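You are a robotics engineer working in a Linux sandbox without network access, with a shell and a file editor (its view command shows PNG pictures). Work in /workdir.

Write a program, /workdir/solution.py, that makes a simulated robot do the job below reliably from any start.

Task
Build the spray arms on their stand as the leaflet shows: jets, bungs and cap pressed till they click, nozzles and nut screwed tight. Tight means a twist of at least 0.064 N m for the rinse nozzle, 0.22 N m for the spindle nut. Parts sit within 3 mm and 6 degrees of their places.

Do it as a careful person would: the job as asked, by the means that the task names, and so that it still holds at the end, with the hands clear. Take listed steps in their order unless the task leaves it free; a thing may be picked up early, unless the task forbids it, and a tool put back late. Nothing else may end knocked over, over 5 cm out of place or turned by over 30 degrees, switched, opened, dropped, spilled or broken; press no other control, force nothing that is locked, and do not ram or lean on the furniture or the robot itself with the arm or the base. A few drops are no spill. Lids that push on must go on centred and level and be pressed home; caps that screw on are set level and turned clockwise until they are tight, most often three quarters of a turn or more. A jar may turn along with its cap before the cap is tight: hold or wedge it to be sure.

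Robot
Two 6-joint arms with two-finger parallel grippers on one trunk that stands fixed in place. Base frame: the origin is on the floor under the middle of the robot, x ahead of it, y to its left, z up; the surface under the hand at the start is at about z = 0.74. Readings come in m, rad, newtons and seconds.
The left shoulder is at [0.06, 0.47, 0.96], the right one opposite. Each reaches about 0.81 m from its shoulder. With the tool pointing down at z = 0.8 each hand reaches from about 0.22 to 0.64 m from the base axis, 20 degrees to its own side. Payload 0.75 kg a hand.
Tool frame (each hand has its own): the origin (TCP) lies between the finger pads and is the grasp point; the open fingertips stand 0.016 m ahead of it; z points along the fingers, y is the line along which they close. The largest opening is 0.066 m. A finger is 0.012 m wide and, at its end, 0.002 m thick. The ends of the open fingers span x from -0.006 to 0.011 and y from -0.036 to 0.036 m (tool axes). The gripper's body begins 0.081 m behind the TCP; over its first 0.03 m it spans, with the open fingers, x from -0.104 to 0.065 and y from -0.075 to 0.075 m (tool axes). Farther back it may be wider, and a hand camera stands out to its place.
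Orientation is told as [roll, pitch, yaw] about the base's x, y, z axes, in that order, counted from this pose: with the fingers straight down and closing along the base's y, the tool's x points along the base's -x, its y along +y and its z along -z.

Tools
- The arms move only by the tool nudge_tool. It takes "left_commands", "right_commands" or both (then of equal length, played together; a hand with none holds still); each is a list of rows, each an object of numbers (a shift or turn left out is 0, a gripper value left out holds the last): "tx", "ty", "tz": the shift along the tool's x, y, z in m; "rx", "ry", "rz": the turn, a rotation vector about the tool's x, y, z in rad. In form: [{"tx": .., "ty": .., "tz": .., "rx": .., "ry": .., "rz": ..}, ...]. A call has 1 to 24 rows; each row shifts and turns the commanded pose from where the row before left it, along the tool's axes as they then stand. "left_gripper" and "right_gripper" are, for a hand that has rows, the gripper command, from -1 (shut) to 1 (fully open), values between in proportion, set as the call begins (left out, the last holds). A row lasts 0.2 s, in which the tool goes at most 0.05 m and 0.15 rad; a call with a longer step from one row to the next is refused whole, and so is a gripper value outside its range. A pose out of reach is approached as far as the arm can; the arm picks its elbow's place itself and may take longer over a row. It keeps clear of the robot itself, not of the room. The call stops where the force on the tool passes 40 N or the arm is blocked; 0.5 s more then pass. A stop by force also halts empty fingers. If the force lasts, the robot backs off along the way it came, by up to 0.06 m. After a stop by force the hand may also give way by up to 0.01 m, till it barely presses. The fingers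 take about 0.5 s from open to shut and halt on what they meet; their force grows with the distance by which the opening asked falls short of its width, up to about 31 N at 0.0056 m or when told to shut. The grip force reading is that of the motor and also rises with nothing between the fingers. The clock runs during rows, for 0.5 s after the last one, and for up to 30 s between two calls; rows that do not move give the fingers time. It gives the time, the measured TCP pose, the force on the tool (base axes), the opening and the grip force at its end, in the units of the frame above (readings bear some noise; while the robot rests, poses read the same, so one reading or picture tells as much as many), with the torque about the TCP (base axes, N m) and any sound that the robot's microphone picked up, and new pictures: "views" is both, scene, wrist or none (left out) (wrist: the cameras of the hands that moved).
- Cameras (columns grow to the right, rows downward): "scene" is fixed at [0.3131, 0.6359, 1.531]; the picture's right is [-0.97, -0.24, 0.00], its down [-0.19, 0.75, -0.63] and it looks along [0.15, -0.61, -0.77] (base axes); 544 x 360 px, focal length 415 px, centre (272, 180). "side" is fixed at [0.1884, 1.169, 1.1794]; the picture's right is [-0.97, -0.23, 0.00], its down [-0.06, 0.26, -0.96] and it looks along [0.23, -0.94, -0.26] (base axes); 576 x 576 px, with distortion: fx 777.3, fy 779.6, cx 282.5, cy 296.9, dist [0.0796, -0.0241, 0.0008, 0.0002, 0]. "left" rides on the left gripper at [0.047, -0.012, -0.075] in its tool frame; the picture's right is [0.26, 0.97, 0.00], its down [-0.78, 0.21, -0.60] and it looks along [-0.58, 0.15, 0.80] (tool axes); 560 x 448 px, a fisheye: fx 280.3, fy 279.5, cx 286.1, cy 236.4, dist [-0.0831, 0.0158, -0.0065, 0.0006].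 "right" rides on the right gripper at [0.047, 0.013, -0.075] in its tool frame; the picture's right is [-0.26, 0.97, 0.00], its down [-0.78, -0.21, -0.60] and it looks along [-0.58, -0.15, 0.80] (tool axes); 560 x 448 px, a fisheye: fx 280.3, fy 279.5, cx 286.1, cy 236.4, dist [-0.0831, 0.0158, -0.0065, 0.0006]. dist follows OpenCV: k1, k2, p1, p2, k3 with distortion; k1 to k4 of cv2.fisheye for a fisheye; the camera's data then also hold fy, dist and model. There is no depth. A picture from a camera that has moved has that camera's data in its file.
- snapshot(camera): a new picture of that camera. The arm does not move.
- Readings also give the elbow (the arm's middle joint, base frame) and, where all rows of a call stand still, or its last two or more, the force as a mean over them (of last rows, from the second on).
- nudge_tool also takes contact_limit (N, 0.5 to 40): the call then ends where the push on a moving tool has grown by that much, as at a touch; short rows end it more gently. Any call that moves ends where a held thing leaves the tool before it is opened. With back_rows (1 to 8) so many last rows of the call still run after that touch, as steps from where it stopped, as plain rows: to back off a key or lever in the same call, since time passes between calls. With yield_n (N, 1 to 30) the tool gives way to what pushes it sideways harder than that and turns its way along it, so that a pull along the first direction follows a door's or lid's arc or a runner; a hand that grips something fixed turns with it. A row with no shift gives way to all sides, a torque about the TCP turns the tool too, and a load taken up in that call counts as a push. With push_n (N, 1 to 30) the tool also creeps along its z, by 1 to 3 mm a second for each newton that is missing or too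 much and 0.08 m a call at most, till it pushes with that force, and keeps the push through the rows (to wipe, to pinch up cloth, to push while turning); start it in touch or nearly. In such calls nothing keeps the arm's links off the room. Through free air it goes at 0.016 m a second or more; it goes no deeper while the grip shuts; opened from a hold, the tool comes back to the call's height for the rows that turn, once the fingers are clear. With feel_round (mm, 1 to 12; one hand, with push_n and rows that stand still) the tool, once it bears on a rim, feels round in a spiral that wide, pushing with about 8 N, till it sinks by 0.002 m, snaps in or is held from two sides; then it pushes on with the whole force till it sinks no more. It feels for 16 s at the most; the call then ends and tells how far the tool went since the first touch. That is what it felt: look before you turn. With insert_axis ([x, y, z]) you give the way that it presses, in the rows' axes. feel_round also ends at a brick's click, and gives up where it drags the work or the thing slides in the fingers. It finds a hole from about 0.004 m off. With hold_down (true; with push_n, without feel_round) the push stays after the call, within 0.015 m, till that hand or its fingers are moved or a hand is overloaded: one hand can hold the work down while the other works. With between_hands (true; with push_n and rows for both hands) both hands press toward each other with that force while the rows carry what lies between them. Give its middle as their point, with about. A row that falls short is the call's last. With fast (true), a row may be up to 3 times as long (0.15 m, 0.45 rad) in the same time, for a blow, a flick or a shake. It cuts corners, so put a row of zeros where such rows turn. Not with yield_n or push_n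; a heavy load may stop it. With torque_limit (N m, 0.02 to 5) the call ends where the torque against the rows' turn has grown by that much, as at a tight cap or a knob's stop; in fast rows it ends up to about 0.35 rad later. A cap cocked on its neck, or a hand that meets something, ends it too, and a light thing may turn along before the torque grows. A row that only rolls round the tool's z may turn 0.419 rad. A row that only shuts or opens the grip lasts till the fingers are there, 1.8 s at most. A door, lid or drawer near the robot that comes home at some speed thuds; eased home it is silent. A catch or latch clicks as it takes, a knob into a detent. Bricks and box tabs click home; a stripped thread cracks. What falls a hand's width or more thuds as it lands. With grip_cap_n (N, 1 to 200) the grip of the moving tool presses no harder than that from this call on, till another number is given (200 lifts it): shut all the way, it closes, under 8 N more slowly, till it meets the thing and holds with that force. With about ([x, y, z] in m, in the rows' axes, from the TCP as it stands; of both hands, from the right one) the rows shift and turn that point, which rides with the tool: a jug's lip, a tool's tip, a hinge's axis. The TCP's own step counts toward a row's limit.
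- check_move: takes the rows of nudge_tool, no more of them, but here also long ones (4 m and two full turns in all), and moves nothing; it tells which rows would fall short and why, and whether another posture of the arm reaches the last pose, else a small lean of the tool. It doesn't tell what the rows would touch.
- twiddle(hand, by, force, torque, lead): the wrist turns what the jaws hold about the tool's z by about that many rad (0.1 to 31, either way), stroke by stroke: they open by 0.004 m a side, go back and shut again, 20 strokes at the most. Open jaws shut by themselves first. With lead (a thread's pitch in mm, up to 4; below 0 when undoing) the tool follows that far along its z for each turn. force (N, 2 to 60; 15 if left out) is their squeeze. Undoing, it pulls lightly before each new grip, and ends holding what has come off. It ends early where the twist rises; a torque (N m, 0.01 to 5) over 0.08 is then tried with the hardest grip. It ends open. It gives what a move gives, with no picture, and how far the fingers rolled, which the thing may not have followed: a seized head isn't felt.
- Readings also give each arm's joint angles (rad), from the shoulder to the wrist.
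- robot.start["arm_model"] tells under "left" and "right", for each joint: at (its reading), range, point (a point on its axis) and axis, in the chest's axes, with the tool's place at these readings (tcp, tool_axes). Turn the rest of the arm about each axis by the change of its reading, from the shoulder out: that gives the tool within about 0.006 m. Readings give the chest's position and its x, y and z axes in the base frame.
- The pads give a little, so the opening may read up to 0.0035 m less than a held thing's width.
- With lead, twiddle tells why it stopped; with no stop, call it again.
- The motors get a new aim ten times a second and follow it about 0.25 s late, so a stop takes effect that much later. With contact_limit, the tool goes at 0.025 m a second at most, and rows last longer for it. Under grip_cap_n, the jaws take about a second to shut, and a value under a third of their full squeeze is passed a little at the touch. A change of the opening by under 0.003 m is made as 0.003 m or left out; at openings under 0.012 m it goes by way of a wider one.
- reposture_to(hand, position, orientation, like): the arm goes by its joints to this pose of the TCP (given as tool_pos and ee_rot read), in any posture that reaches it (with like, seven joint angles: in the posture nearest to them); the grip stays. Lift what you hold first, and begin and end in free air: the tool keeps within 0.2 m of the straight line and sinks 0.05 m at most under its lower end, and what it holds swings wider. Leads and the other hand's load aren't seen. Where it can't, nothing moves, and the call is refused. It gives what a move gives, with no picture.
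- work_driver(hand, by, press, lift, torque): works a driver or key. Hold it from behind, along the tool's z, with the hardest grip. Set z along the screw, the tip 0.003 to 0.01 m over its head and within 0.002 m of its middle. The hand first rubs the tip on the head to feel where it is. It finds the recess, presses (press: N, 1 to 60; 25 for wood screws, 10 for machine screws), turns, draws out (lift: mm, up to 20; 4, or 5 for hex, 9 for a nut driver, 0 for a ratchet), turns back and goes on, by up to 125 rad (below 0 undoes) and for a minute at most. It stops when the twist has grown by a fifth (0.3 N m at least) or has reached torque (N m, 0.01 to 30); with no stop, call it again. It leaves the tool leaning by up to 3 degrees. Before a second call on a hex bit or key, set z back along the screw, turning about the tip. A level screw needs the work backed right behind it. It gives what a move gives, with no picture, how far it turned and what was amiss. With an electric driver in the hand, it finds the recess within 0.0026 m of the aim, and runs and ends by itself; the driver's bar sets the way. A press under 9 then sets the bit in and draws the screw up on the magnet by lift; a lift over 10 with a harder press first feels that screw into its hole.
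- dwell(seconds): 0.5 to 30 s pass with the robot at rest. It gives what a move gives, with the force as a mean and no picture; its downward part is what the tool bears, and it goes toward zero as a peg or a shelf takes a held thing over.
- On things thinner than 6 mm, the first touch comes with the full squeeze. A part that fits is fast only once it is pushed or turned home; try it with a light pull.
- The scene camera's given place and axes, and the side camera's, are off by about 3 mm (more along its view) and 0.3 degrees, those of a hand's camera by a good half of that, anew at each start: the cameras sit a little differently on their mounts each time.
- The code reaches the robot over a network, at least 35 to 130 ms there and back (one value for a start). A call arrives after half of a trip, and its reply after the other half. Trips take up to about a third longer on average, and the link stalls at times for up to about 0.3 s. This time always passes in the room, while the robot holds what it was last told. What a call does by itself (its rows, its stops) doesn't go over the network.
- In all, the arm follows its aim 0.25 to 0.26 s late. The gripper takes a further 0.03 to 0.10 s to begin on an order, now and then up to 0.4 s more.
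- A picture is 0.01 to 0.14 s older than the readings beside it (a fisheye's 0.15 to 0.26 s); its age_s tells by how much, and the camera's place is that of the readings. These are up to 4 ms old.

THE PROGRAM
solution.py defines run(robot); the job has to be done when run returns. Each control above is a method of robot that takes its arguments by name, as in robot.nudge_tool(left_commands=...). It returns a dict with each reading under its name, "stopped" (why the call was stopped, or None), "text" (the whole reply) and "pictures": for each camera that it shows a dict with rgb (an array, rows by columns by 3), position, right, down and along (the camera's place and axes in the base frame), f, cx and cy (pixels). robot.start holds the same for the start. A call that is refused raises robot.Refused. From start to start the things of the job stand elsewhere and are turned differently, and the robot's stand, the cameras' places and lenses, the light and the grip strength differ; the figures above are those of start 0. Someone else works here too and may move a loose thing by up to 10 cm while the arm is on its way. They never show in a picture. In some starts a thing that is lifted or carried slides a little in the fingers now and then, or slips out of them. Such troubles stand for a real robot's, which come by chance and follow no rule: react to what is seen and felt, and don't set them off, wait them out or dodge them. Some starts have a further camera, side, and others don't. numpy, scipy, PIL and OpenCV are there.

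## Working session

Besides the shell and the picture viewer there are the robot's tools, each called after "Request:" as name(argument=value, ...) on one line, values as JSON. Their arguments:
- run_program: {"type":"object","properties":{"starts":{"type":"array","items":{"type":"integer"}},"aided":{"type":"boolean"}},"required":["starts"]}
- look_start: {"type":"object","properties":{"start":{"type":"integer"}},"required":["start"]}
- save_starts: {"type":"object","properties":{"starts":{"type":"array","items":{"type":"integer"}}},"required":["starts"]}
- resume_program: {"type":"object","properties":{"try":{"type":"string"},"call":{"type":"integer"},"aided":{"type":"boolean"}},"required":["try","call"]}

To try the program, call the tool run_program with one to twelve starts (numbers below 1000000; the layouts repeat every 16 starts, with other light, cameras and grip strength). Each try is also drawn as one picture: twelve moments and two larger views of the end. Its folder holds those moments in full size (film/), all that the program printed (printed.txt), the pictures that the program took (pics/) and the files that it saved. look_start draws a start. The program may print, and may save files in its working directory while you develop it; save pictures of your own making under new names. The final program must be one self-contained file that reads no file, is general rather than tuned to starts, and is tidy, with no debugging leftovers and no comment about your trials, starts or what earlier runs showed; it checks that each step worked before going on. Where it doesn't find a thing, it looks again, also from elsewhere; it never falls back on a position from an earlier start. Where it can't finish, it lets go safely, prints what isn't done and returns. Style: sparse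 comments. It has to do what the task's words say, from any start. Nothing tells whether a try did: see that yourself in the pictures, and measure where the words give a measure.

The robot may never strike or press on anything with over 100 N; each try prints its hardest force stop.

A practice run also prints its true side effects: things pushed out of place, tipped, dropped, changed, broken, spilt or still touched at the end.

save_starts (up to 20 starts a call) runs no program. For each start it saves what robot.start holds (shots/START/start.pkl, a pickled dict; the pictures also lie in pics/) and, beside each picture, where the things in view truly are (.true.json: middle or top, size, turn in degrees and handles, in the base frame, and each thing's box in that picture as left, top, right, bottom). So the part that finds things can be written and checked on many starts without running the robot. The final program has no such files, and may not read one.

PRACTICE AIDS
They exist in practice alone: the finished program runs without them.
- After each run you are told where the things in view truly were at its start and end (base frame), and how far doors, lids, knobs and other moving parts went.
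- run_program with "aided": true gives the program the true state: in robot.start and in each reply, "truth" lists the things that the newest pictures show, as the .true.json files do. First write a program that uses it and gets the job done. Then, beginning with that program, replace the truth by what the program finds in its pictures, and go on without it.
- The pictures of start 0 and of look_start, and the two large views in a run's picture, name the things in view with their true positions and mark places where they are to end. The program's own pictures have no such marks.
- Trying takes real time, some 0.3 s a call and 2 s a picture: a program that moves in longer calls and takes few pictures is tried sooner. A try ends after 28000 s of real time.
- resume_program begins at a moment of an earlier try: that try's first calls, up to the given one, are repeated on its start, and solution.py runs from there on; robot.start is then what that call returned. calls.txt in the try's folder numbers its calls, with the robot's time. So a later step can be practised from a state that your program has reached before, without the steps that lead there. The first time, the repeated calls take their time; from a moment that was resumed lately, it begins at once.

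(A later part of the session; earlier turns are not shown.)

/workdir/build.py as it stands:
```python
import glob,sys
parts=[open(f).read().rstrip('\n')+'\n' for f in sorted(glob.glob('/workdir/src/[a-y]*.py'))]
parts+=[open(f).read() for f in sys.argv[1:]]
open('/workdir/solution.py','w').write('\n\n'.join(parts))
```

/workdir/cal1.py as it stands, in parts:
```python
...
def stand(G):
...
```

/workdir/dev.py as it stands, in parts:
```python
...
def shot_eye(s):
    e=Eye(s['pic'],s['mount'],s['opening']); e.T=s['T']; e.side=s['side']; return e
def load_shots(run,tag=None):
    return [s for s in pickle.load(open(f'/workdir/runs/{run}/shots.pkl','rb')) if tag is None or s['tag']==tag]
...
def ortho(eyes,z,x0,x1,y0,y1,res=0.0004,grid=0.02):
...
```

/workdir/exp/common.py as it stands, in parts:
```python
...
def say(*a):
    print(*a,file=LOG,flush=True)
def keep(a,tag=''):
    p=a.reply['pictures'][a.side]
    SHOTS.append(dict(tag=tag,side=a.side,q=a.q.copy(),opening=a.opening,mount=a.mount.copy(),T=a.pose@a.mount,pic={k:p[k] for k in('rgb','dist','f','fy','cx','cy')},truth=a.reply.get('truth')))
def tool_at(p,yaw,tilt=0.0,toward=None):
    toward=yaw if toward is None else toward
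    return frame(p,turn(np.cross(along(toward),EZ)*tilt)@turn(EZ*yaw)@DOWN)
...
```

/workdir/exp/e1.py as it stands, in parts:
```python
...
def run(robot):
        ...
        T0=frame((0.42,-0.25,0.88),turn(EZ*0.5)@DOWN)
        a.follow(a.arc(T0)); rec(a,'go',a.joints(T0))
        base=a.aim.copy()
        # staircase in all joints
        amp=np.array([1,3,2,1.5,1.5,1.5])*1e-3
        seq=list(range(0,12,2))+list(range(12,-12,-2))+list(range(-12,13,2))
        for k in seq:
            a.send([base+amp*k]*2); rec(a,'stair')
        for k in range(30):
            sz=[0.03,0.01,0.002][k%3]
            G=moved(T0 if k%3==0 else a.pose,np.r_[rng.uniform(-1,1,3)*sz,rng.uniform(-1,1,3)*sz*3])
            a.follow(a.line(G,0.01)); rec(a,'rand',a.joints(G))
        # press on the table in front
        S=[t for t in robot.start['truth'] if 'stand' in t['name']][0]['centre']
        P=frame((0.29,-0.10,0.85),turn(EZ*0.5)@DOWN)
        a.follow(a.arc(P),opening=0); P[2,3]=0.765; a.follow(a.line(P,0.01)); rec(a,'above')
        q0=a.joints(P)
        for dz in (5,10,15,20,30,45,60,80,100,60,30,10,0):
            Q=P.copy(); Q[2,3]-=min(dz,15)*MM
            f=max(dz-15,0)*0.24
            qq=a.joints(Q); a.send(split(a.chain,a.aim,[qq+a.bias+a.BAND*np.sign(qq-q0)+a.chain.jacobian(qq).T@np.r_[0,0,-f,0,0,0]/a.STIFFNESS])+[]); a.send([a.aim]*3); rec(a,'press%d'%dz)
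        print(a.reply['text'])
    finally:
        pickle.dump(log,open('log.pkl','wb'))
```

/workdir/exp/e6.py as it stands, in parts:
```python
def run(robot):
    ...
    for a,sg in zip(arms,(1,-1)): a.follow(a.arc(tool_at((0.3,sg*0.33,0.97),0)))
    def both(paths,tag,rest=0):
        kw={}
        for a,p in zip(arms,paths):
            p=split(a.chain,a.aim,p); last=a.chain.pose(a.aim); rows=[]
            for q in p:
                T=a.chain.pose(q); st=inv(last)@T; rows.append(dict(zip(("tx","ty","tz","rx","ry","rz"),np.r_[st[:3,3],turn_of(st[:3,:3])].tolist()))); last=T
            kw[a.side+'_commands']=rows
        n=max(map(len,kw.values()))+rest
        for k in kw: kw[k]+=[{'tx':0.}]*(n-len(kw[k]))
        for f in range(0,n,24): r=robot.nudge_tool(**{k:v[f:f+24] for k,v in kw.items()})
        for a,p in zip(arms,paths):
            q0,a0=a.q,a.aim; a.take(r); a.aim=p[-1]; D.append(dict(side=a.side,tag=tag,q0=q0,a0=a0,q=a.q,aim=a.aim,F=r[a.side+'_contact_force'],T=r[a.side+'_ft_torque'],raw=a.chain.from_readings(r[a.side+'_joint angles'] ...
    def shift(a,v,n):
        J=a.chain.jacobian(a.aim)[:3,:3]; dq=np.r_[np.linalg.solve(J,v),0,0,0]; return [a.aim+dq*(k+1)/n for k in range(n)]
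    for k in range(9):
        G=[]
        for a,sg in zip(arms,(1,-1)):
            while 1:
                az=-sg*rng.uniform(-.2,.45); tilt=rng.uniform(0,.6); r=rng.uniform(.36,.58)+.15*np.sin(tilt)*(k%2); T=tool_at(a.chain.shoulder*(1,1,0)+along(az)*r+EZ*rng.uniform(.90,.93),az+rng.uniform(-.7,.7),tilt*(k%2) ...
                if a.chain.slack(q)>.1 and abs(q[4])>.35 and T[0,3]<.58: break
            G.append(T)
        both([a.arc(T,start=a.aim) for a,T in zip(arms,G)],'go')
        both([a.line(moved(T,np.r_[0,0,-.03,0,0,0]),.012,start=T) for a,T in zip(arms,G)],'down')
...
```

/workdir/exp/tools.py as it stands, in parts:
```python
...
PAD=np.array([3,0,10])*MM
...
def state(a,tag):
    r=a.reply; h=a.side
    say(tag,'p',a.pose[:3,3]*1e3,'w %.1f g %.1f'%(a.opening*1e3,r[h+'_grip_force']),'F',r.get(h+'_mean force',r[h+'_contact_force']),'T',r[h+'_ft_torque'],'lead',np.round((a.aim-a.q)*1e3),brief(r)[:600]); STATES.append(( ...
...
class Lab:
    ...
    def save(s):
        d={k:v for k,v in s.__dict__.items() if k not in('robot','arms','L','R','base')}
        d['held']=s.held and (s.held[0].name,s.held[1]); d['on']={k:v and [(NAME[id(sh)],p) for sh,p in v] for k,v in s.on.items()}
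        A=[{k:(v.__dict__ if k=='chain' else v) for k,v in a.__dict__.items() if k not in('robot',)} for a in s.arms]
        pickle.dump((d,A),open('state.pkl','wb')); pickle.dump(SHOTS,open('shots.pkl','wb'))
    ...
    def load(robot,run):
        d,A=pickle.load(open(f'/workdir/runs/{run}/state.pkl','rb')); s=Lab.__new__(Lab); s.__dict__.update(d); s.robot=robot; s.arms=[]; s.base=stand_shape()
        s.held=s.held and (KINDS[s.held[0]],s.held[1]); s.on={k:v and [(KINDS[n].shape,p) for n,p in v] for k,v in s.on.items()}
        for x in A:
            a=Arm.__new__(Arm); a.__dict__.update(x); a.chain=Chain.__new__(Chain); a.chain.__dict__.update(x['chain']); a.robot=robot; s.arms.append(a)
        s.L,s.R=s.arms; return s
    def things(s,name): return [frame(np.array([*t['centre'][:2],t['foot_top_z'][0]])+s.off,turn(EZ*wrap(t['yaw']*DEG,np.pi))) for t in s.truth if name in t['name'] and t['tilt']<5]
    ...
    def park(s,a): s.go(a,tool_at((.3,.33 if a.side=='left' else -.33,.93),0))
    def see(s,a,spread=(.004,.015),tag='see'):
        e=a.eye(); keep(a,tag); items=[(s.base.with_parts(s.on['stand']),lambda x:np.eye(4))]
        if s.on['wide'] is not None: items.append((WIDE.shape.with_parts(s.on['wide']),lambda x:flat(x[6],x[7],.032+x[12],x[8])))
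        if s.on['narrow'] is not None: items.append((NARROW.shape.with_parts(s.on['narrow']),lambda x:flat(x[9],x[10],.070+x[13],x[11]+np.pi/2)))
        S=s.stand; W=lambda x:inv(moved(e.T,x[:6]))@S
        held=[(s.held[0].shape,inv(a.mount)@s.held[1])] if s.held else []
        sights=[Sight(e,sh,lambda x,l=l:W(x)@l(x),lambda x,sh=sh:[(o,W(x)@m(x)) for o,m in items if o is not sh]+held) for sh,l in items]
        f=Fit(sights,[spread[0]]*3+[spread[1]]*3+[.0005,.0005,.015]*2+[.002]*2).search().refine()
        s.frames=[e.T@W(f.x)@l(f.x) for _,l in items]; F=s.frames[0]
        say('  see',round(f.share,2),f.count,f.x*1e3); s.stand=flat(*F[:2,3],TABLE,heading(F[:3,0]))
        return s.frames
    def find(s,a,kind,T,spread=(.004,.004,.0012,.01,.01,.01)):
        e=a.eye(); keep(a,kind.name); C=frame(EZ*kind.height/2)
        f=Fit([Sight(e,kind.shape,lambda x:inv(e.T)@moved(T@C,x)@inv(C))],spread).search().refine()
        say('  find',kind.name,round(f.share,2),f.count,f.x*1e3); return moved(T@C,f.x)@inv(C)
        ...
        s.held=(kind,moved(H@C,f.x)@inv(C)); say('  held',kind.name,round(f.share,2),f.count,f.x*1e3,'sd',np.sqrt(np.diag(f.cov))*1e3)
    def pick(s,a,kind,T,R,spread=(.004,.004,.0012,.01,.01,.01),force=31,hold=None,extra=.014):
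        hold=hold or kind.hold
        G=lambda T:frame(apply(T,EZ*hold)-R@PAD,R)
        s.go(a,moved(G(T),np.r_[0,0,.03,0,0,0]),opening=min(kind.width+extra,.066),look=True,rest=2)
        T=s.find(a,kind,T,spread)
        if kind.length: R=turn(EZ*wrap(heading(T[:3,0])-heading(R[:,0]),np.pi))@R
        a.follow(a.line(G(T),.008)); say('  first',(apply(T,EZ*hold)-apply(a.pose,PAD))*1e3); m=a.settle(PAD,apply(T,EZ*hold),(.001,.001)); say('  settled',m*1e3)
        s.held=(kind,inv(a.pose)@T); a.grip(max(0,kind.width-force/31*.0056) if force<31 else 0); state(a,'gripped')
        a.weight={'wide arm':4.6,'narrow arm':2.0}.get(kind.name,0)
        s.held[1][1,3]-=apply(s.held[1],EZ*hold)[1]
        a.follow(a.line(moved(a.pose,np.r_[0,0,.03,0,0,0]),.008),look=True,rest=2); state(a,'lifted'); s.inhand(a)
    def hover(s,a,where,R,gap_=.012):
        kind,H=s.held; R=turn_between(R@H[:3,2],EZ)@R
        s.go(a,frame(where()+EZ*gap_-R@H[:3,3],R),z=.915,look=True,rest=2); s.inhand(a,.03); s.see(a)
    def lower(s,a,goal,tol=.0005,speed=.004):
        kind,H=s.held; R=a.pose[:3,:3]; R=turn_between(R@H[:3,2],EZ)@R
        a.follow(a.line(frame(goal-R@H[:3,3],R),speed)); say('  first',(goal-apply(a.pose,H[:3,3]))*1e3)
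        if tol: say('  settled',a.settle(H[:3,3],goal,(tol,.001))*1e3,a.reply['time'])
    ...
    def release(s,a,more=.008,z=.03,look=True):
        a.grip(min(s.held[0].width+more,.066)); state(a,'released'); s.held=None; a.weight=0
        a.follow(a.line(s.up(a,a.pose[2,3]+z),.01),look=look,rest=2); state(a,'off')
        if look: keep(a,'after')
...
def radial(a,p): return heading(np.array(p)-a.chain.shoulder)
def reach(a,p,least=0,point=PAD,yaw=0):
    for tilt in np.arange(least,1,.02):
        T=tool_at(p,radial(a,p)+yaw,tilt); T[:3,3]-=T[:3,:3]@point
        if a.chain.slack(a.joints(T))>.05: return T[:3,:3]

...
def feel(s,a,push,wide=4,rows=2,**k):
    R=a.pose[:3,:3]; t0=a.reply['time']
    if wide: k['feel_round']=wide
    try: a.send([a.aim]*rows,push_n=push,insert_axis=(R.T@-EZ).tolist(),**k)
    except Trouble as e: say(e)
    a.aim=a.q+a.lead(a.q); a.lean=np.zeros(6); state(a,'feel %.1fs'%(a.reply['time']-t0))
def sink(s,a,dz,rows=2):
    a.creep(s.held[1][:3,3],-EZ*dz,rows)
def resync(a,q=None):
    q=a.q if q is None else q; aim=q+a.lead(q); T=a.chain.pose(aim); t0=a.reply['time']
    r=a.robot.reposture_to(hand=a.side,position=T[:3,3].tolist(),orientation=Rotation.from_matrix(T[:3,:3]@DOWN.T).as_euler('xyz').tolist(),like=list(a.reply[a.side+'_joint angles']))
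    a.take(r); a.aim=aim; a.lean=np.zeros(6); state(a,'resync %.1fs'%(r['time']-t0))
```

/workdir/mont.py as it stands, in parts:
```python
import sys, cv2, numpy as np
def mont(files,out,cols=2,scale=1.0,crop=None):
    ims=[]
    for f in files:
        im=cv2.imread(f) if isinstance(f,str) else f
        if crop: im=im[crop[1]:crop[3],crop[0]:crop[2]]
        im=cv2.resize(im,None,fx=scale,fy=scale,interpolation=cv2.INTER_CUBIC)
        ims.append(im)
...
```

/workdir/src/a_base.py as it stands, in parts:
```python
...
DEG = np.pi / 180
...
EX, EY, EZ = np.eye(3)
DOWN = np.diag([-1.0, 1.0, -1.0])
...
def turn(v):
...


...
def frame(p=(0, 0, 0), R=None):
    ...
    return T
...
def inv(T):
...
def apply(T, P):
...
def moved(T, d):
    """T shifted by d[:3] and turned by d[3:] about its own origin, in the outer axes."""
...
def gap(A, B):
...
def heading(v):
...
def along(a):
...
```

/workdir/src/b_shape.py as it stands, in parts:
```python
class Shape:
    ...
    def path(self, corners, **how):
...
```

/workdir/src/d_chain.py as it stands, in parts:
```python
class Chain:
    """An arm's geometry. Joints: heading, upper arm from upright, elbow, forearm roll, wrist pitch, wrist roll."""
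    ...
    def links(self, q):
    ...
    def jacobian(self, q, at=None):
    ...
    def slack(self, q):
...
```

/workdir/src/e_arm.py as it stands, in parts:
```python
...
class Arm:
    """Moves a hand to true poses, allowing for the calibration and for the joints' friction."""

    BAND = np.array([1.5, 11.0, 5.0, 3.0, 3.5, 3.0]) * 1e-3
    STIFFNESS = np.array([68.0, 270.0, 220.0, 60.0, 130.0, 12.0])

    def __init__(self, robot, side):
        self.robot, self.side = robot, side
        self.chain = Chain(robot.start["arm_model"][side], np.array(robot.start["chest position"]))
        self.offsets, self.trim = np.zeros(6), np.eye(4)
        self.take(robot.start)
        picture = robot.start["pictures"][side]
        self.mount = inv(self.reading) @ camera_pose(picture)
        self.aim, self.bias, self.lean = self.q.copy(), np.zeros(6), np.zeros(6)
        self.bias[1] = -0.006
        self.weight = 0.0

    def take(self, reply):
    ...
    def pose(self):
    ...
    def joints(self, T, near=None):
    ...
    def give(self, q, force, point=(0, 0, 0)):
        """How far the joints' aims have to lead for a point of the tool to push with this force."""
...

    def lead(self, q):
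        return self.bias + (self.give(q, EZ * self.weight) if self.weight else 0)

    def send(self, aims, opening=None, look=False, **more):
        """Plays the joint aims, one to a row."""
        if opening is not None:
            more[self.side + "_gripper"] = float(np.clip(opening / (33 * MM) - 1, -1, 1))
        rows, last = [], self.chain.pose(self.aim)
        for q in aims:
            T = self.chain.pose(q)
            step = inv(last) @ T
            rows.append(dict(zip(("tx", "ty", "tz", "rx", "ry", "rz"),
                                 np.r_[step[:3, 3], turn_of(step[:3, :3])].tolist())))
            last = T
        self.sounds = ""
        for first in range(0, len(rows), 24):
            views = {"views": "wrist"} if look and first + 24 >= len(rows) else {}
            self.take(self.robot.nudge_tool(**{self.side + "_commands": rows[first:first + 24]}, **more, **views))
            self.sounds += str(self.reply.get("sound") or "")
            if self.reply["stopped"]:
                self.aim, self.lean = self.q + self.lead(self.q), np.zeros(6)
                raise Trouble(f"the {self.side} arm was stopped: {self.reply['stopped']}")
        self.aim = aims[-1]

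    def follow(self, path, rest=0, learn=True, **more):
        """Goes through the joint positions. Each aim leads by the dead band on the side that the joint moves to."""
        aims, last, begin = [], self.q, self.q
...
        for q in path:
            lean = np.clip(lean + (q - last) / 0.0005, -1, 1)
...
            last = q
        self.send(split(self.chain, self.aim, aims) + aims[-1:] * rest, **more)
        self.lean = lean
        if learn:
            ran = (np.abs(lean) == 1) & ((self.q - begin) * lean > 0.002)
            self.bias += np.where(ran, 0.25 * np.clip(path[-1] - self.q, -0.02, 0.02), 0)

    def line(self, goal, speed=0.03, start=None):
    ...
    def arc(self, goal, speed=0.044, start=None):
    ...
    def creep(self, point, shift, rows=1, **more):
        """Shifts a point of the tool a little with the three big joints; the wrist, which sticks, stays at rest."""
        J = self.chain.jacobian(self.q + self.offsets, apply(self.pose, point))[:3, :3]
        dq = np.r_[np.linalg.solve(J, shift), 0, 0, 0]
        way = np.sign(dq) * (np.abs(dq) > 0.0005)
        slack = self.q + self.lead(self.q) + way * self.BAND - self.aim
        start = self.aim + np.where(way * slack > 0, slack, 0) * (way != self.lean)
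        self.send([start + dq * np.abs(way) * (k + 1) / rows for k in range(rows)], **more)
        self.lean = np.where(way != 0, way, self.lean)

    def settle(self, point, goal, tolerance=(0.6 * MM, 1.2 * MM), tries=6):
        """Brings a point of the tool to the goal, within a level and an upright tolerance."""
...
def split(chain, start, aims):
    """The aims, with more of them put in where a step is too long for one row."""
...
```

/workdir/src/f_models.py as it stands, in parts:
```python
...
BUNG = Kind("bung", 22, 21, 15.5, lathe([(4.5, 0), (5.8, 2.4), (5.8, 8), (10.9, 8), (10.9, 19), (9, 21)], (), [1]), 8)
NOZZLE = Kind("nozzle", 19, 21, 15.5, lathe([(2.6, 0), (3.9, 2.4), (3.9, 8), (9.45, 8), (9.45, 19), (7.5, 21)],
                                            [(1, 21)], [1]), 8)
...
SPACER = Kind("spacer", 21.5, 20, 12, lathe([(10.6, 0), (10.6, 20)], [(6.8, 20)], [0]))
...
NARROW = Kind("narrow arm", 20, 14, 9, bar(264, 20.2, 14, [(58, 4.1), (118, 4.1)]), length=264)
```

View /workdir/v/fr.png

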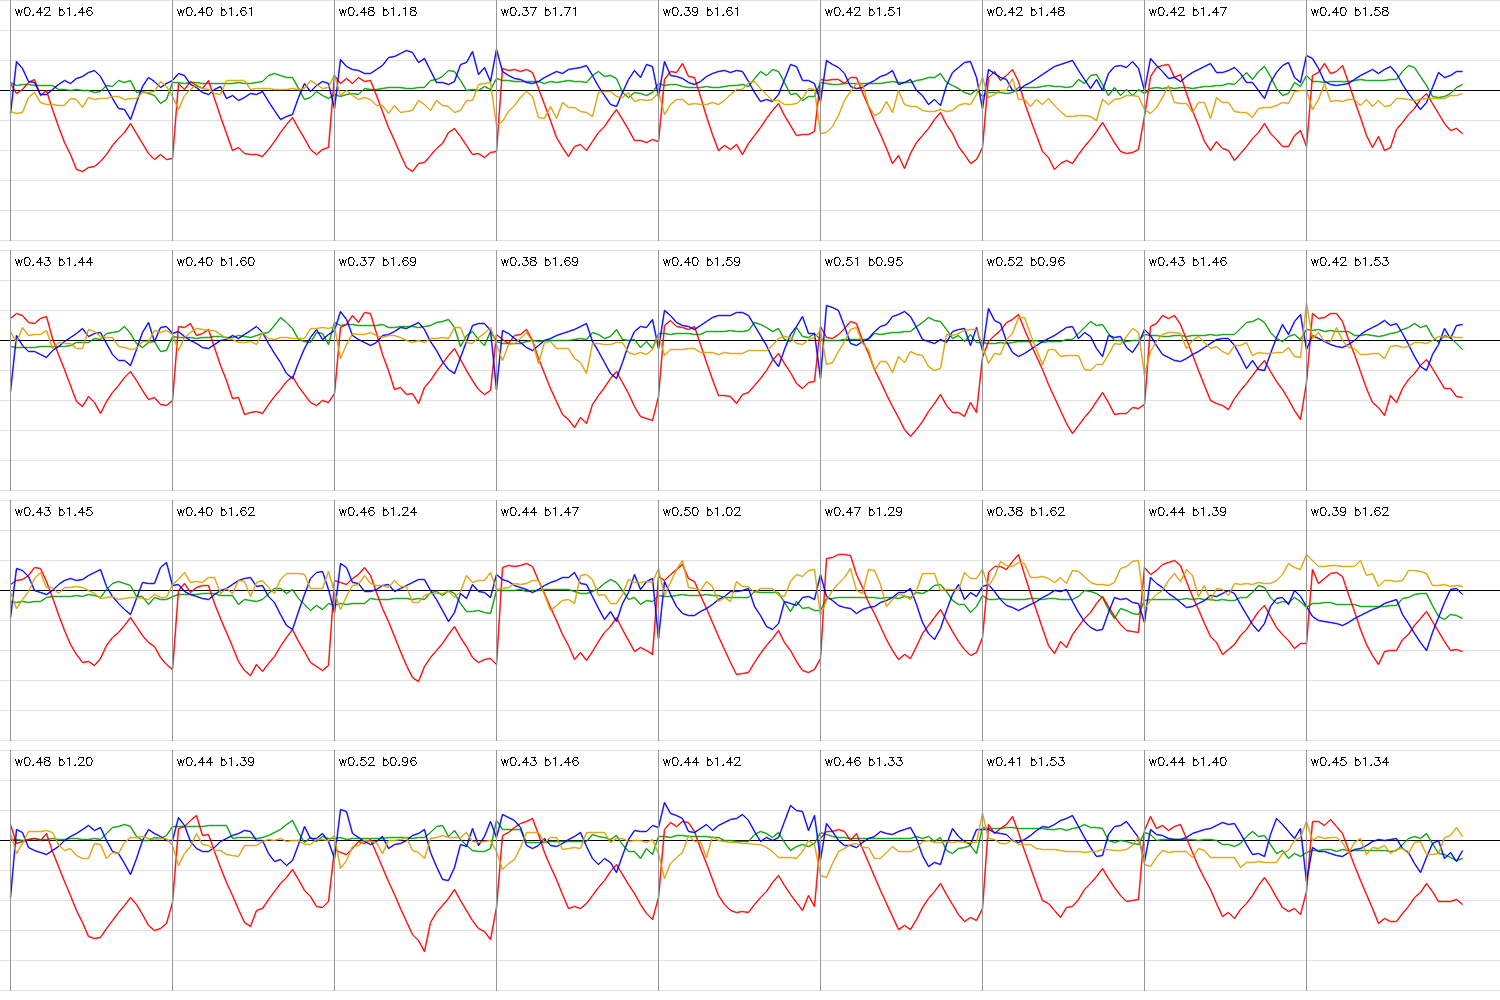

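```bash
cd /workdir && cat > t7.py <<'E'
from dev import *
st=pickle.load(open('shots/0/start.pkl','rb'))
ch={h:Chain(st['arm_model'][h],np.array(st['chest position'])) for h in('left','right')}
R=[]
for run in('013_start9','013_start16'):
    for d in pickle.load(open(f'runs/{run}/D.pkl','rb')):
        c=ch[d['side']]; T,ax,pts=c.links(d['q']); m=T[:3,3]-.12*T[:3,2]; u=along(d['q'][0])
        R.append((d['tag'],(d['aim']-d['q'])*1e3,(d['q']-d['q0'])*1e3,(d['aim']-d['a0'])*1e3,(m-pts[1])@u,(m-pts[2])@u,(m-pts[4])@u,run+d['side'],(d['a0']-d['q0'])*1e3))
for j,lv in((0,4),(1,4),(2,5),(3,6),(4,6),(5,6)):
    for name,tags in(('go',('go',)),('down',('down',)),('small',('d1','u2','o1','i1'))):
        for s in(1,-1):
            S=[r for r in R if r[0] in tags and r[2][j]*s>2 and r[3][j]*s>.3]
            if len(S)<5: continue
            x=np.array([r[lv] for r in S]); y=np.array([r[1][j] for r in S]); p=np.polyfit(x,y,1)
            print(j,name,s,len(S),'mean %.1f sd %.1f | lever %.2f slope %.0f res %.1f'%(y.mean(),y.std(),x.mean(),p[0],(y-np.polyval(p,x)).std()),'per arm',[round(np.mean([r[1][j] for r in S if r[7]==k] or [0])) for k in sorted({r[7] for r in R})])
for tag in('d1','u2','o1','i1'):
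    print(tag,'dq sd',np.array([r[2] for r in R if r[0]==tag]).std(0))
E
python3 t7.py
```

```text
0 go 1 19 mean 1.8 sd 3.3 | lever 0.42 slope -9 res 3.3 per arm [-3, 4, 3, 4]
0 go -1 17 mean -1.3 sd 2.4 | lever 0.46 slope -0 res 2.4 per arm [-4, 0, -2, 0]
0 small 1 69 mean 2.3 sd 2.6 | lever 0.43 slope -12 res 2.6 per arm [-1, 2, 4, 4]
0 small -1 122 mean -1.9 sd 2.9 | lever 0.43 slope -3 res 2.9 per arm [-6, -2, -1, 0]
1 go 1 15 mean 2.7 sd 3.4 | lever 0.47 slope -39 res 3.2 per arm [4, 1, 4, 2]
1 go -1 19 mean -20.1 sd 3.1 | lever 0.42 slope -52 res 2.6 per arm [-22, -21, -20, -18]
1 down 1 36 mean 3.8 sd 3.1 | lever 0.44 slope -24 res 2.9 per arm [5, 3, 3, 4]
1 small 1 89 mean 4.1 sd 2.9 | lever 0.44 slope -15 res 2.9 per arm [5, 2, 4, 5]
1 small -1 187 mean -21.9 sd 4.0 | lever 0.43 slope -60 res 3.3 per arm [-22, -25, -20, -21]
2 go 1 14 mean 3.5 sd 4.4 | lever 0.28 slope 64 res 4.4 per arm [1, 1, 9, 3]
2 go -1 21 mean -8.2 sd 5.9 | lever 0.29 slope -119 res 5.7 per arm [-11, -8, -4, -11]
2 down 1 36 mean 5.6 sd 4.6 | lever 0.28 slope -3 res 4.6 per arm [2, 6, 9, 6]
2 small 1 159 mean 2.2 sd 4.0 | lever 0.28 slope -74 res 3.9 per arm [-1, 1, 5, 3]
2 small -1 50 mean -5.2 sd 4.9 | lever 0.28 slope -4 res 4.9 per arm [-11, -5, -2, -4]
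3 go 1 16 mean 0.9 sd 16.7 | lever 0.01 slope 242 res 16.3 per arm [17, -11, 15, -18]
3 go -1 16 mean -3.7 sd 14.0 | lever 0.01 slope -30 res 14.0 per arm [14, -19, 5, -15]
3 down 1 6 mean 2.0 sd 21.6 | lever 0.03 slope 1289 res 18.2 per arm [25, -11, 18, -23]
4 go 1 19 mean 3.2 sd 4.9 | lever -0.00 slope -535 res 4.8 per arm [6, 3, 0, 4]
4 go -1 16 mean -5.3 sd 5.3 | lever 0.02 slope -98 res 5.1 per arm [-3, -6, -9, -3]
4 down -1 36 mean -5.0 sd 4.9 | lever 0.01 slope -53 res 4.9 per arm [-1, -7, -7, -5]
5 go 1 18 mean 1.9 sd 8.3 | lever 0.01 slope 225 res 7.9 per arm [-8, 10, 0, 7]
5 go -1 18 mean -1.7 sd 8.6 | lever 0.01 slope -106 res 8.5 per arm [-11, 5, -7, 6]
5 down -1 7 mean -2.4 sd 10.3 | lever 0.03 slope -191 res 10.0 per arm [-16, 3, -5, 10]
d1 dq sd [0.492 2.067 1.447 1.603 2.576 1.659]
u2 dq sd [0.452 2.982 1.184 2.05  2.65  2.256]
o1 dq sd [1.442 0.748 2.196 1.478 2.011 2.87 ]
i1 dq sd [2.101 1.871 3.542 1.939 1.847 3.143]
```

```bash
cd /workdir && python3 - <<'E'
s=open('exp/e6.py').read()
s=s.replace("    def both(","    for a in arms: resync(a)\n    def both(")
s=s[:s.index("    for k in range(9):")]+'''    for k in range(30):
        G=[]
        for a,sg in zip(arms,(1,-1)):
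            while 1:
                az=-sg*rng.uniform(-.2,.45); tilt=rng.uniform(0,.7)*(k%2); r=rng.uniform(.34,.62)+.2*np.sin(tilt); T=tool_at(a.chain.shoulder*(1,1,0)+along(az)*r+EZ*rng.uniform(.895,.91),az+rng.uniform(-.9,.9),tilt,az+rng.uniform(-.5,.5)); q=a.joints(T)
                if a.chain.slack(q)>.05 and abs(q[4])>.35 and T[0,3]<.60 and sg*T[1,3]>.14: break
            G.append(T)
        both([a.arc(T,start=a.aim) for a,T in zip(arms,G)],'go')
        v=(.02,.008,.004)[k%3]
        both([a.line(moved(T,np.r_[0,0,-.03,0,0,0]),v,start=T) for a,T in zip(arms,G)],'down%d'%(k%3))
        for i in range(2): both([shift(a,-EZ*.003,1) for a in arms],'d3')
        both([a.line(T,.02,start=moved(T,np.r_[0,0,-.036,0,0,0])) for a,T in zip(arms,G)],'up')
    t0=D[-1]['t']
    for k in range(3):
        a=arms[0]; resync(a,a.joints(tool_at((.35+.1*(k%2),.35-.2*(k%2),.93),.5*(k%2))))
    pickle.dump(D,open('D.pkl','wb'))
'''
open('exp/e6.py','w').write(s)
E
python3 build.py exp/common.py exp/tools.py exp/e6.py
sed -i "s/013_start9','013_start16/014_start9','014_start16/; s/(('go',('go',)),('down',('down',)),('small',('d1','u2','o1','i1')))/[(t,(t,)) for t in('go','down0','down1','down2','d3','up')]/; /^for tag in/,\$d" t7.py
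```

```text
(no output)
```

Request:
run_program(starts=[9,16], aided=true)

```text
start 9: the program ran to its end; ended at 246 s after 157 calls; force stops 0; side effects: none; picture: runs/014_start9/film.png
truly, at the start (base frame, m): spindle stand middle [0.493, -0.007, 0.801], turned 9.0 degrees; wide wash arm middle [0.44, 0.332, 0.753], turned 0.0 degrees; narrow rinse arm middle [0.434, -0.34, 0.751], turned -1.0 degrees; bearing ring middle [0.435, -0.221, 0.755], turned 89.0 degrees; bearing ring middle [0.435, -0.275, 0.755], turned 89.0 degrees; spacer sleeve middle [0.504, -0.165, 0.75], turned -171.0 degrees; wash jet middle [0.467, 0.394, 0.747], turned 14.0 degrees; wash jet middle [0.365, 0.22, 0.756], turned 90.0 degrees; wash jet middle [0.415, 0.265, 0.756], turned 90.0 degrees; wash jet middle [0.415, 0.22, 0.756], turned 90.0 degrees; wash jet middle [0.463, 0.292, 0.751], turned 8.0 degrees; wash jet middle [0.465, 0.22, 0.756], turned 90.0 degrees; end bung middle [0.52, 0.265, 0.756], turned 90.0 degrees; end bung middle [0.527, 0.193, 0.754], turned -164.0 degrees; rinse nozzle middle [0.401, -0.421, 0.75], turned 157.0 degrees; rinse nozzle middle [0.395, -0.161, 0.75], turned -148.0 degrees
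truly, at the end (base frame, m): spindle stand middle [0.493, -0.007, 0.801], turned 9.0 degrees; wide wash arm middle [0.44, 0.332, 0.753], turned 0.0 degrees; narrow rinse arm middle [0.434, -0.34, 0.751], turned -1.0 degrees; bearing ring middle [0.435, -0.221, 0.755], turned 89.0 degrees; bearing ring middle [0.435, -0.275, 0.755], turned 89.0 degrees; spacer sleeve middle [0.504, -0.165, 0.75], turned -171.0 degrees; wash jet middle [0.467, 0.394, 0.747], turned 14.0 degrees; wash jet middle [0.365, 0.22, 0.756], turned 90.0 degrees; wash jet middle [0.415, 0.265, 0.756], turned 90.0 degrees; wash jet middle [0.415, 0.22, 0.756], turned 90.0 degrees; wash jet middle [0.463, 0.292, 0.751], turned 8.0 degrees; wash jet middle [0.465, 0.22, 0.756], turned 90.0 degrees; end bung middle [0.52, 0.265, 0.756], turned 90.0 degrees; end bung middle [0.527, 0.193, 0.754], turned -164.0 degrees; rinse nozzle middle [0.401, -0.421, 0.75], turned 157.0 degrees; rinse nozzle middle [0.395, -0.161, 0.75], turned -148.0 degrees

start 16: the program ran to its end; ended at 223 s after 157 calls; force stops 0; side effects: none; picture: runs/014_start16/film.png
truly, at the start (base frame, m): spindle stand middle [0.46, -0.044, 0.801], turned -90.0 degrees; wide wash arm middle [0.446, 0.291, 0.753], turned 0.0 degrees; narrow rinse arm middle [0.44, -0.387, 0.751], turned 0.0 degrees; bearing ring middle [0.44, -0.268, 0.755], turned 90.0 degrees; bearing ring middle [0.44, -0.322, 0.755], turned 90.0 degrees; spacer sleeve middle [0.366, -0.335, 0.754], turned 13.0 degrees; wash jet middle [0.333, 0.218, 0.751], turned -66.0 degrees; wash jet middle [0.371, 0.179, 0.756], turned 90.0 degrees; wash jet middle [0.4, 0.249, 0.751], turned -153.0 degrees; wash jet middle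 [0.421, 0.179, 0.756], turned 90.0 degrees; wash jet middle [0.45, 0.223, 0.751], turned -123.0 degrees; wash jet middle [0.471, 0.179, 0.756], turned 90.0 degrees; end bung middle [0.508, 0.24, 0.754], turned -103.0 degrees; end bung middle [0.524, 0.112, 0.75], turned 56.0 degrees; rinse nozzle middle [0.284, -0.188, 0.75], turned 81.0 degrees; rinse nozzle middle [0.385, -0.449, 0.749], turned -178.0 degrees
truly, at the end (base frame, m): spindle stand middle [0.46, -0.044, 0.801], turned -90.0 degrees; wide wash arm middle [0.446, 0.291, 0.753], turned 0.0 degrees; narrow rinse arm middle [0.44, -0.387, 0.751], turned 0.0 degrees; bearing ring middle [0.44, -0.268, 0.755], turned 90.0 degrees; bearing ring middle [0.44, -0.322, 0.755], turned 90.0 degrees; spacer sleeve middle [0.366, -0.335, 0.754], turned 13.0 degrees; wash jet middle [0.333, 0.218, 0.751], turned -66.0 degrees; wash jet middle [0.371, 0.179, 0.756], turned 90.0 degrees; wash jet middle [0.4, 0.249, 0.751], turned -153.0 degrees; wash jet middle [0.421, 0.179, 0.756], turned 90.0 degrees; wash jet middle [0.45, 0.223, 0.751], turned -123.0 degrees; wash jet middle [0.471, 0.179, 0.756], turned 90.0 degrees; end bung middle [0.508, 0.24, 0.754], turned -103.0 degrees; end bung middle [0.524, 0.112, 0.75], turned 56.0 degrees; rinse nozzle middle [0.284, -0.188, 0.75], turned 81.0 degrees; rinse nozzle middle [0.385, -0.449, 0.749], turned -178.0 degrees
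```

```bash
cd /workdir && python3 t7.py; cut -c1-200 runs/014_start9/log.txt
```

```text
0 go 1 60 mean 1.3 sd 2.4 | lever 0.45 slope -0 res 2.4 per arm [-1, 2, 2, 3]
0 go -1 57 mean -2.4 sd 1.9 | lever 0.46 slope -1 res 1.9 per arm [-3, -2, -2, -1]
1 go 1 58 mean -5.1 sd 3.3 | lever 0.49 slope -24 res 3.0 per arm [-5, -7, -4, -5]
1 go -1 58 mean -29.9 sd 4.9 | lever 0.43 slope -73 res 3.5 per arm [-32, -33, -26, -30]
1 down0 1 38 mean -4.5 sd 3.3 | lever 0.46 slope -27 res 3.1 per arm [-4, -7, -2, -5]
1 down1 1 40 mean -5.1 sd 2.5 | lever 0.46 slope -16 res 2.4 per arm [-6, -7, -3, -5]
1 down2 1 40 mean -4.7 sd 2.8 | lever 0.45 slope -19 res 2.6 per arm [-4, -7, -3, -4]
1 d3 1 227 mean -3.9 sd 3.1 | lever 0.45 slope -16 res 2.9 per arm [-4, -6, -1, -4]
1 up -1 112 mean -32.1 sd 4.8 | lever 0.45 slope -64 res 3.4 per arm [-33, -34, -28, -33]
2 go 1 58 mean -1.3 sd 4.2 | lever 0.28 slope -66 res 4.1 per arm [0, -1, -4, 0]
2 go -1 61 mean -16.0 sd 4.8 | lever 0.29 slope 44 res 4.7 per arm [-17, -15, -14, -17]
2 down0 1 40 mean -1.7 sd 4.0 | lever 0.28 slope -13 res 4.0 per arm [-3, -1, -3, 0]
2 down1 1 40 mean -2.0 sd 3.8 | lever 0.27 slope -63 res 3.7 per arm [0, -3, -4, -1]
2 down2 1 40 mean -0.8 sd 3.4 | lever 0.27 slope -30 res 3.3 per arm [-1, -1, -2, 0]
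2 up -1 120 mean -15.1 sd 4.1 | lever 0.28 slope -79 res 4.0 per arm [-14, -15, -16, -16]
3 go 1 54 mean 2.1 sd 3.6 | lever 0.01 slope 22 res 3.6 per arm [4, 3, -1, 3]
3 go -1 58 mean -2.2 sd 3.8 | lever 0.01 slope -96 res 3.6 per arm [-1, -1, -5, -2]
3 down0 1 8 mean 2.5 sd 5.5 | lever 0.03 slope -65 res 5.4 per arm [0, -1, 3, 6]
3 down0 -1 8 mean -2.6 sd 5.0 | lever 0.02 slope -129 res 4.8 per arm [0, 2, -9, -8]
3 down1 1 6 mean 4.4 sd 3.3 | lever 0.03 slope 150 res 3.0 per arm [7, -1, 2, 8]
3 down1 -1 5 mean 1.1 sd 3.4 | lever 0.03 slope 115 res 3.1 per arm [5, 0, 0, -3]
3 down2 1 7 mean 4.9 sd 4.5 | lever 0.02 slope 196 res 3.9 per arm [6, 7, -1, 9]
3 down2 -1 5 mean -5.9 sd 3.8 | lever 0.03 slope -367 res 2.7 per arm [0, -3, -10, -4]
3 up 1 14 mean 0.9 sd 7.0 | lever 0.02 slope -62 res 7.0 per arm [5, 4, -8, -1]
3 up -1 18 mean -1.8 sd 3.2 | lever 0.03 slope -64 res 3.2 per arm [0, -3, -3, 0]
4 go 1 55 mean 4.2 sd 4.3 | lever -0.00 slope 403 res 4.3 per arm [5, 7, 1, 5]
4 go -1 63 mean -4.0 sd 3.9 | lever 0.02 slope -118 res 3.6 per arm [-3, -3, -5, -5]
4 down0 -1 40 mean -4.2 sd 3.6 | lever 0.01 slope -59 res 3.5 per arm [-2, -4, -5, -5]
4 down1 -1 40 mean -3.0 sd 3.9 | lever 0.01 slope -75 res 3.8 per arm [-4, -1, -4, -3]
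4 down2 -1 40 mean -3.8 sd 3.2 | lever 0.01 slope -105 res 3.0 per arm [-3, -3, -6, -5]
4 up 1 120 mean 2.9 sd 4.0 | lever 0.01 slope -23 res 4.0 per arm [1, 6, 2, 3]
5 go 1 60 mean 3.0 sd 5.2 | lever 0.01 slope 80 res 5.1 per arm [-1, 2, 4, 6]
5 go -1 58 mean -3.9 sd 4.2 | lever 0.01 slope -17 res 4.2 per arm [-7, -3, -2, -2]
5 down0 1 5 mean 2.3 sd 8.6 | lever 0.03 slope -75 res 8.6 per arm [-1, -12, 6, 13]
5 down0 -1 7 mean -1.2 sd 7.4 | lever 0.04 slope 283 res 7.2 per arm [0, 7, -6, -2]
5 down1 1 6 mean -2.6 sd 4.2 | lever 0.02 slope -95 res 4.0 per arm [-8, -1, 1, 2]
5 down1 -1 7 mean -5.5 sd 3.8 | lever 0.02 slope -69 res 3.7 per arm [-9, 1, -4, -8]
5 down2 1 5 mean 6.8 sd 2.9 | lever 0.03 slope 203 res 2.5 per arm [0, 4, 10, 7]
5 down2 -1 7 mean -4.8 sd 3.9 | lever 0.02 slope -154 res 3.5 per arm [-7, -4, -1, -10]
5 up 1 20 mean 1.9 sd 4.1 | lever 0.02 slope 181 res 3.5 per arm [-1, 5, 1, 2]
5 up -1 17 mean -2.5 sd 7.0 | lever 0.02 slope -50 res 7.0 per arm [-7, -6, 6, 1]
resync 3.1s p [297.65 330.13 970.98] w 65.9 g 0.0 F [-0.9, -0.6, -0.3] T [-0.06, -0.08, -0.02] lead [ 0. -5. -4.  1.  0. -1.] time: 5.1
resync 1.7s p [ 299.49 -329.93  971.54] w 65.9 g 0.1 F [0.0, -0.1, 1.5] T [0.05, -0.07, 0.0] lead [ 0. -4. -2. -0.  1.  4.] time: 5.9
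resync 1.9s p [350.33 350.36 924.8 ] w 65.9 g 0.1 F [1.8, -1.1, -0.5] T [-0.02, -0.04, 0.04] lead [ -3. -19.  -1.   3.   3.  -7.] time: 242.8
resync 1.8s p [447.17 152.15 924.14] w 65.9 g 0.1 F [-3.6, 3.2, -0.9] T [-0.04, 0.0, 0.03] lead [  1.  -5. -17.  -2.   3.  -0.] time: 244.6
resync 1.8s p [348.71 349.73 925.4 ] w 65.9 g 0.1 F [3.5, 0.4, 0.2] T [0.01, 0.05, 0.0] lead [  4. -20.   2.  -3.  -8.   7.] time: 246.4
```

```bash
cd /workdir
python3 - <<'E'
s=open('/workdir/src/e_arm.py').read()
s=s.replace('''    BAND = np.array([1.5, 11.0, 5.0, 3.0, 3.5, 3.0]) * 1e-3
''','''    BAND = np.array([1.9, 2.3, 7.0, 2.5, 3.8, 3.0]) * 1e-3
    SAG = np.array([0, 0.0395, 0.030, 0.06, 0.06, 0])
''')
s=s.replace("        self.bias[1] = -0.006\n","")
s=s.replace('''    def lead(self, q):
        return self.bias + (self.give(q, EZ * self.weight) if self.weight else 0)
''','''    def friction(self, q):
        """The middle and the half width of the band of leads within which the joints stay at rest."""
        T = self.chain.pose(q)
        lead = self.SAG * self.chain.jacobian(q, T[:3, 3] - 0.12 * T[:3, 2])[2]
        if self.weight:
            lead = lead + self.give(q, EZ * self.weight)
        return lead + self.bias, self.BAND + np.abs(lead) * (0, 0.6, 0, 0, 0, 0)

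    def lead(self, q):
        return self.friction(q)[0]

    def sync(self):
        """Makes the commanded pose a known one again, without moving."""
        self.aim, self.lean = self.q + self.lead(self.q), np.zeros(6)
        T = self.chain.pose(self.aim)
        self.take(self.robot.reposture_to(
            hand=self.side, position=T[:3, 3].tolist(), like=list(self.reply[self.side + "_joint angles"]),
            orientation=Rotation.from_matrix(T[:3, :3] @ DOWN).as_euler("xyz").tolist()))
''')
s=s.replace('self.reply.get("sound")','self.reply.get("heard")')
s=s.replace('''        lean = np.clip((self.aim - self.q - self.lead(self.q)) / self.BAND, -1, 1)
''','''        lead, band = self.friction(self.q)
        lean = np.clip((self.aim - self.q - lead) / band, -1, 1)
''')
s=s.replace('''            aims.append(q + self.lead(q) + lean * self.BAND)
''','''            lead, band = self.friction(q)
            aims.append(q + lead + lean * band)
''')
s=s.replace("0.25 * np.clip(path[-1] - self.q, -0.02, 0.02)","0.08 * np.clip(path[-1] - self.q, -0.01, 0.01)")
s=s.replace('''        slack = self.q + self.lead(self.q) + way * self.BAND - self.aim
''','''        lead, band = self.friction(self.q)
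        slack = self.q + lead + way * band - self.aim
''')
s=s.replace("np.where(way * slack > 0, slack, 0) * (way != self.lean)","np.where(way * slack > 0, slack, 0) * np.where(way != self.lean, 1, 0.5)")
open('/workdir/src/e_arm.py','w').write(s)
E
cat > t8.py <<'E'
from dev import *
S=load_shots('007_start9'); E=[shot_eye(s) for s in S if s['side']=='right' and s['tag']!='cal']
cv2.imwrite('v/o.png',ortho(E,.755,.24,.66,-.46,-.12,res=.0005))
E
python3 t8.py
```

```text
(no output)
```

View /workdir/v/o.png

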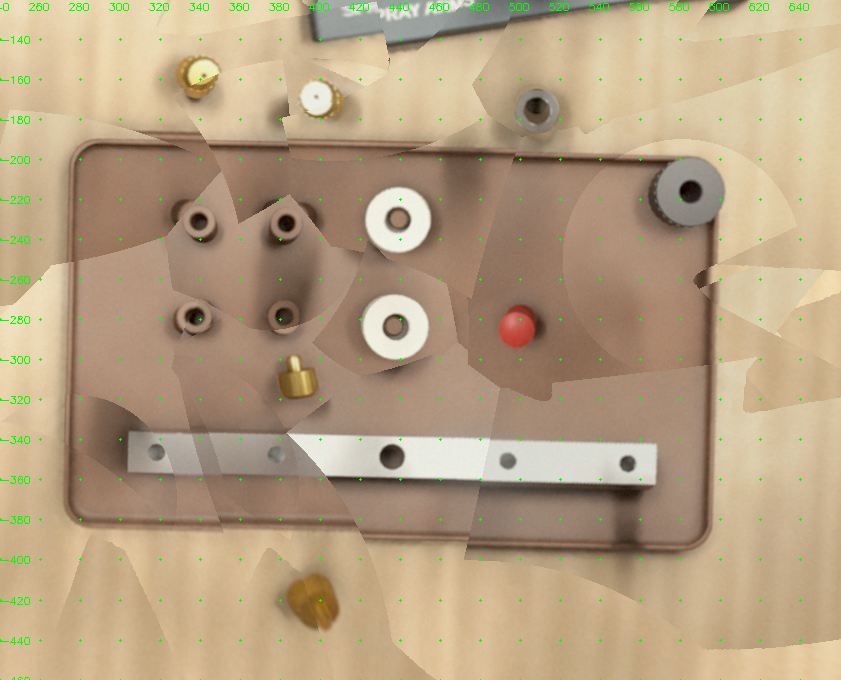

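```bash
cd /workdir && cat >> exp/tools.py <<'E'
def insert(s,a,h,depth,wide=4,gap_=.005,rigid=None):
    tip=lambda t:say('  tip',t,(s.tip(a)-h)*1e3)
    if rigid is None: s.lower(a,h+EZ*gap_,.001)
    else:
        a.follow(a.line(frame(h+EZ*gap_,rigid)@inv(s.held[1]),.005)); say('  settled',a.settle(s.held[1][:3,3],h+EZ*gap_,(.001,.002))*1e3)
    tip('above'); sink(s,a,gap_+depth,3); tip('sunk')
    if s.tip(a)[2]>h[2]-.002:
        feel(s,a,8,wide); tip('felt'); a.sync()
def spindle(s,a,seat,rigid=False):
    F=s.frames[0]; H=s.held[1]; Rr=None
    if rigid:
        Rr=F[:3,:3]@turn(EZ*np.pi/2); Rr=Rr if (a.pose@H)[:3,0]@Rr[:,0]>0 else Rr@turn(EZ*np.pi)
    insert(s,a,apply(F,(0,0,.121)),.006,rigid=Rr)
    for k in range(4):
        z=s.tip(a)[2]-F[2,3]
        if z<seat+.002: break
        to=max(seat-.002,.083 if z>.088 else 0); T=a.pose@H; T[:3,3]=apply(F,(0,0,to))
        a.follow(a.line(T@inv(H),.008),learn=False); state(a,'down %.3f'%(s.tip(a)[2]-F[2,3]))
        if z>.088 and s.tip(a)[2]-F[2,3]>.089: feel(s,a,8,3); a.sync()
E
python3 - <<'E'
s=open('/workdir/exp/tools.py').read()
s=s.replace("def pick(s,a,kind,T,R,spread=(.004,.004,.0012,.01,.01,.01),force=31,hold=None,extra=.014):","def pick(s,a,kind,T,R,spread=(.004,.004,.0012,.01,.01,.01),force=31,hold=None,extra=.014,PAD=PAD):")
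s=s.replace("a.robot=robot; s.arms.append(a)","a.robot=robot; s.arms.append(a); a.bias=a.bias*getattr(s,'v2',0)")
s=s.replace("s.L,s.R=s.arms; return s","s.L,s.R=s.arms; s.v2=1; return s")
s=s.replace(".032+x[12]",".031+x[12]")
open('/workdir/exp/tools.py','w').write(s)
E
cat > exp/e7.py <<'E'
def run(robot):
    s=Lab.load(robot,'012_start9'); L,R=s.arms; top=lambda:apply(s.stand,(0,0,.122)); V=lambda y,t=0:tool_at((0,0,0),y,t)[:3,:3]
    try:
        L.sync(); R.sync()
        src=max(s.things('bung'),key=lambda T:T[1,3]); x=.136
        hole=lambda:apply(s.stand,(x,0,.05)); Rm=reach(L,hole()+EZ*.01); tilt=np.arccos(-Rm[2,2]); say('tilt',tilt/DEG)
        s.pick(L,BUNG,src,V(radial(L,src[:3,3]),tilt),hold=.017)
        s.hover(L,hole,Rm); h=apply(s.frames[1],(x,0,.018)); insert(s,L,h,.006)
        for F in (4,8,12,16,20,24):
            base=L.aim.copy() if F==4 else base; aim=base+L.give(L.q,-EZ*F,PAD); L.send(split(L.chain,L.aim,[(L.aim+aim)/2,aim,aim]),look=F==16); state(L,'press %d %.1f'%(F,(s.tip(L)-h)[2]*1e3))
            if F==16: keep(L,'pressing')
            if L.sounds: break
        L.send(split(L.chain,L.aim,[base,base])); s.release(L); s.see(L); s.find(L,BUNG,s.frames[1]@frame((x,0,.010)),(.0005,.0005,.003,.03,.03,.01)); s.on['wide'].append((BUNG.shape,(x,0,.010))); s.park(L)
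        s.pick(R,SPACER,frame((.509,-.176,.74)),V(.6),hold=.014)
        s.hover(R,top,V(.8)); spindle(s,R,.052); s.release(R,z=.1); s.on['stand'].append((SPACER.shape,(0,0,.050))); s.see(R)
        T=s.things('narrow')[0]; s.pick(R,NARROW,T,V(heading(T[:3,0])),(.004,.004,.0012,.005,.005,.02),extra=.012)
        s.hover(R,top,V(heading(s.stand[:3,0])+np.pi/2)); spindle(s,R,.070,True); s.release(R,z=.07); s.on['narrow']=[]; s.see(R); say('narrow',gap(s.frames[2],s.frames[0])*1e3)
        P0=np.array([0,0,.010]); s.pick(R,NOZZLE,frame((.400,-.170,.74)),V(.6),hold=.017,PAD=P0)
        hole=lambda:apply(s.stand,(0,-.118,.084)); s.hover(R,hole,V(.8)); h=apply(s.frames[2],(-.118,0,.014)); s.h=h; insert(s,R,h,.006); state(R,'nozzle in')
    except (Trouble,robot.Refused) as e: say(e)
    finally: s.save()
E
python3 build.py exp/common.py exp/tools.py exp/e7.py
```

```text
(no output)
```

Request:
resume_program(try="012_start9", call=81, aided=true)

```text
start 9: the program ran to its end; ended at 168 s after 5 calls; force stops 2, the hardest at 40 N; side effects: none; picture: runs/015_start9/film.png
truly, at the start (base frame, m): spindle stand middle [0.493, -0.007, 0.801], turned 9.0 degrees; wide wash arm middle [0.44, 0.332, 0.753], turned 0.0 degrees; narrow rinse arm middle [0.434, -0.34, 0.751], turned -1.0 degrees; bearing ring middle [0.435, -0.221, 0.755], turned 89.0 degrees; bearing ring middle [0.435, -0.275, 0.755], turned 89.0 degrees; spacer sleeve middle [0.504, -0.165, 0.75], turned -171.0 degrees; wash jet middle [0.467, 0.394, 0.747], turned 14.0 degrees; wash jet middle [0.365, 0.22, 0.756], turned 90.0 degrees; wash jet middle [0.415, 0.265, 0.756], turned 90.0 degrees; wash jet middle [0.415, 0.22, 0.756], turned 90.0 degrees; wash jet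 middle [0.463, 0.292, 0.751], turned 8.0 degrees; wash jet middle [0.465, 0.22, 0.756], turned 90.0 degrees; end bung middle [0.52, 0.265, 0.756], turned 90.0 degrees; end bung middle [0.527, 0.193, 0.754], turned -164.0 degrees; rinse nozzle middle [0.401, -0.421, 0.75], turned 157.0 degrees; rinse nozzle middle [0.395, -0.161, 0.75], turned -148.0 degrees
truly, at the end (base frame, m): spindle stand middle [0.374, -0.011, 0.801], turned 8.0 degrees; wide wash arm middle [0.374, -0.01, 0.781], turned 8.0 degrees; narrow rinse arm middle [0.434, -0.34, 0.751], turned -1.0 degrees; bearing ring middle [0.374, -0.01, 0.768], turned 105.0 degrees; bearing ring middle [0.435, -0.275, 0.755], turned 89.0 degrees; spacer sleeve middle [0.504, -0.165, 0.75], turned -171.0 degrees; wash jet middle [0.467, 0.394, 0.747], turned 14.0 degrees; wash jet middle [0.324, -0.046, 0.756], turned -30.0 degrees; wash jet middle [0.415, 0.265, 0.756], turned 90.0 degrees; wash jet middle [0.415, 0.22, 0.756], turned 90.0 degrees; wash jet middle [0.465, 0.289, 0.752], turned -46.0 degrees; wash jet middle [0.465, 0.22, 0.756], turned 90.0 degrees; end bung middle [0.52, 0.265, 0.756], turned 90.0 degrees; end bung middle [0.527, 0.193, 0.754], turned -164.0 degrees; rinse nozzle middle [0.401, -0.421, 0.75], turned 157.0 degrees; rinse nozzle middle [0.395, -0.161, 0.75], turned -148.0 degrees
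```

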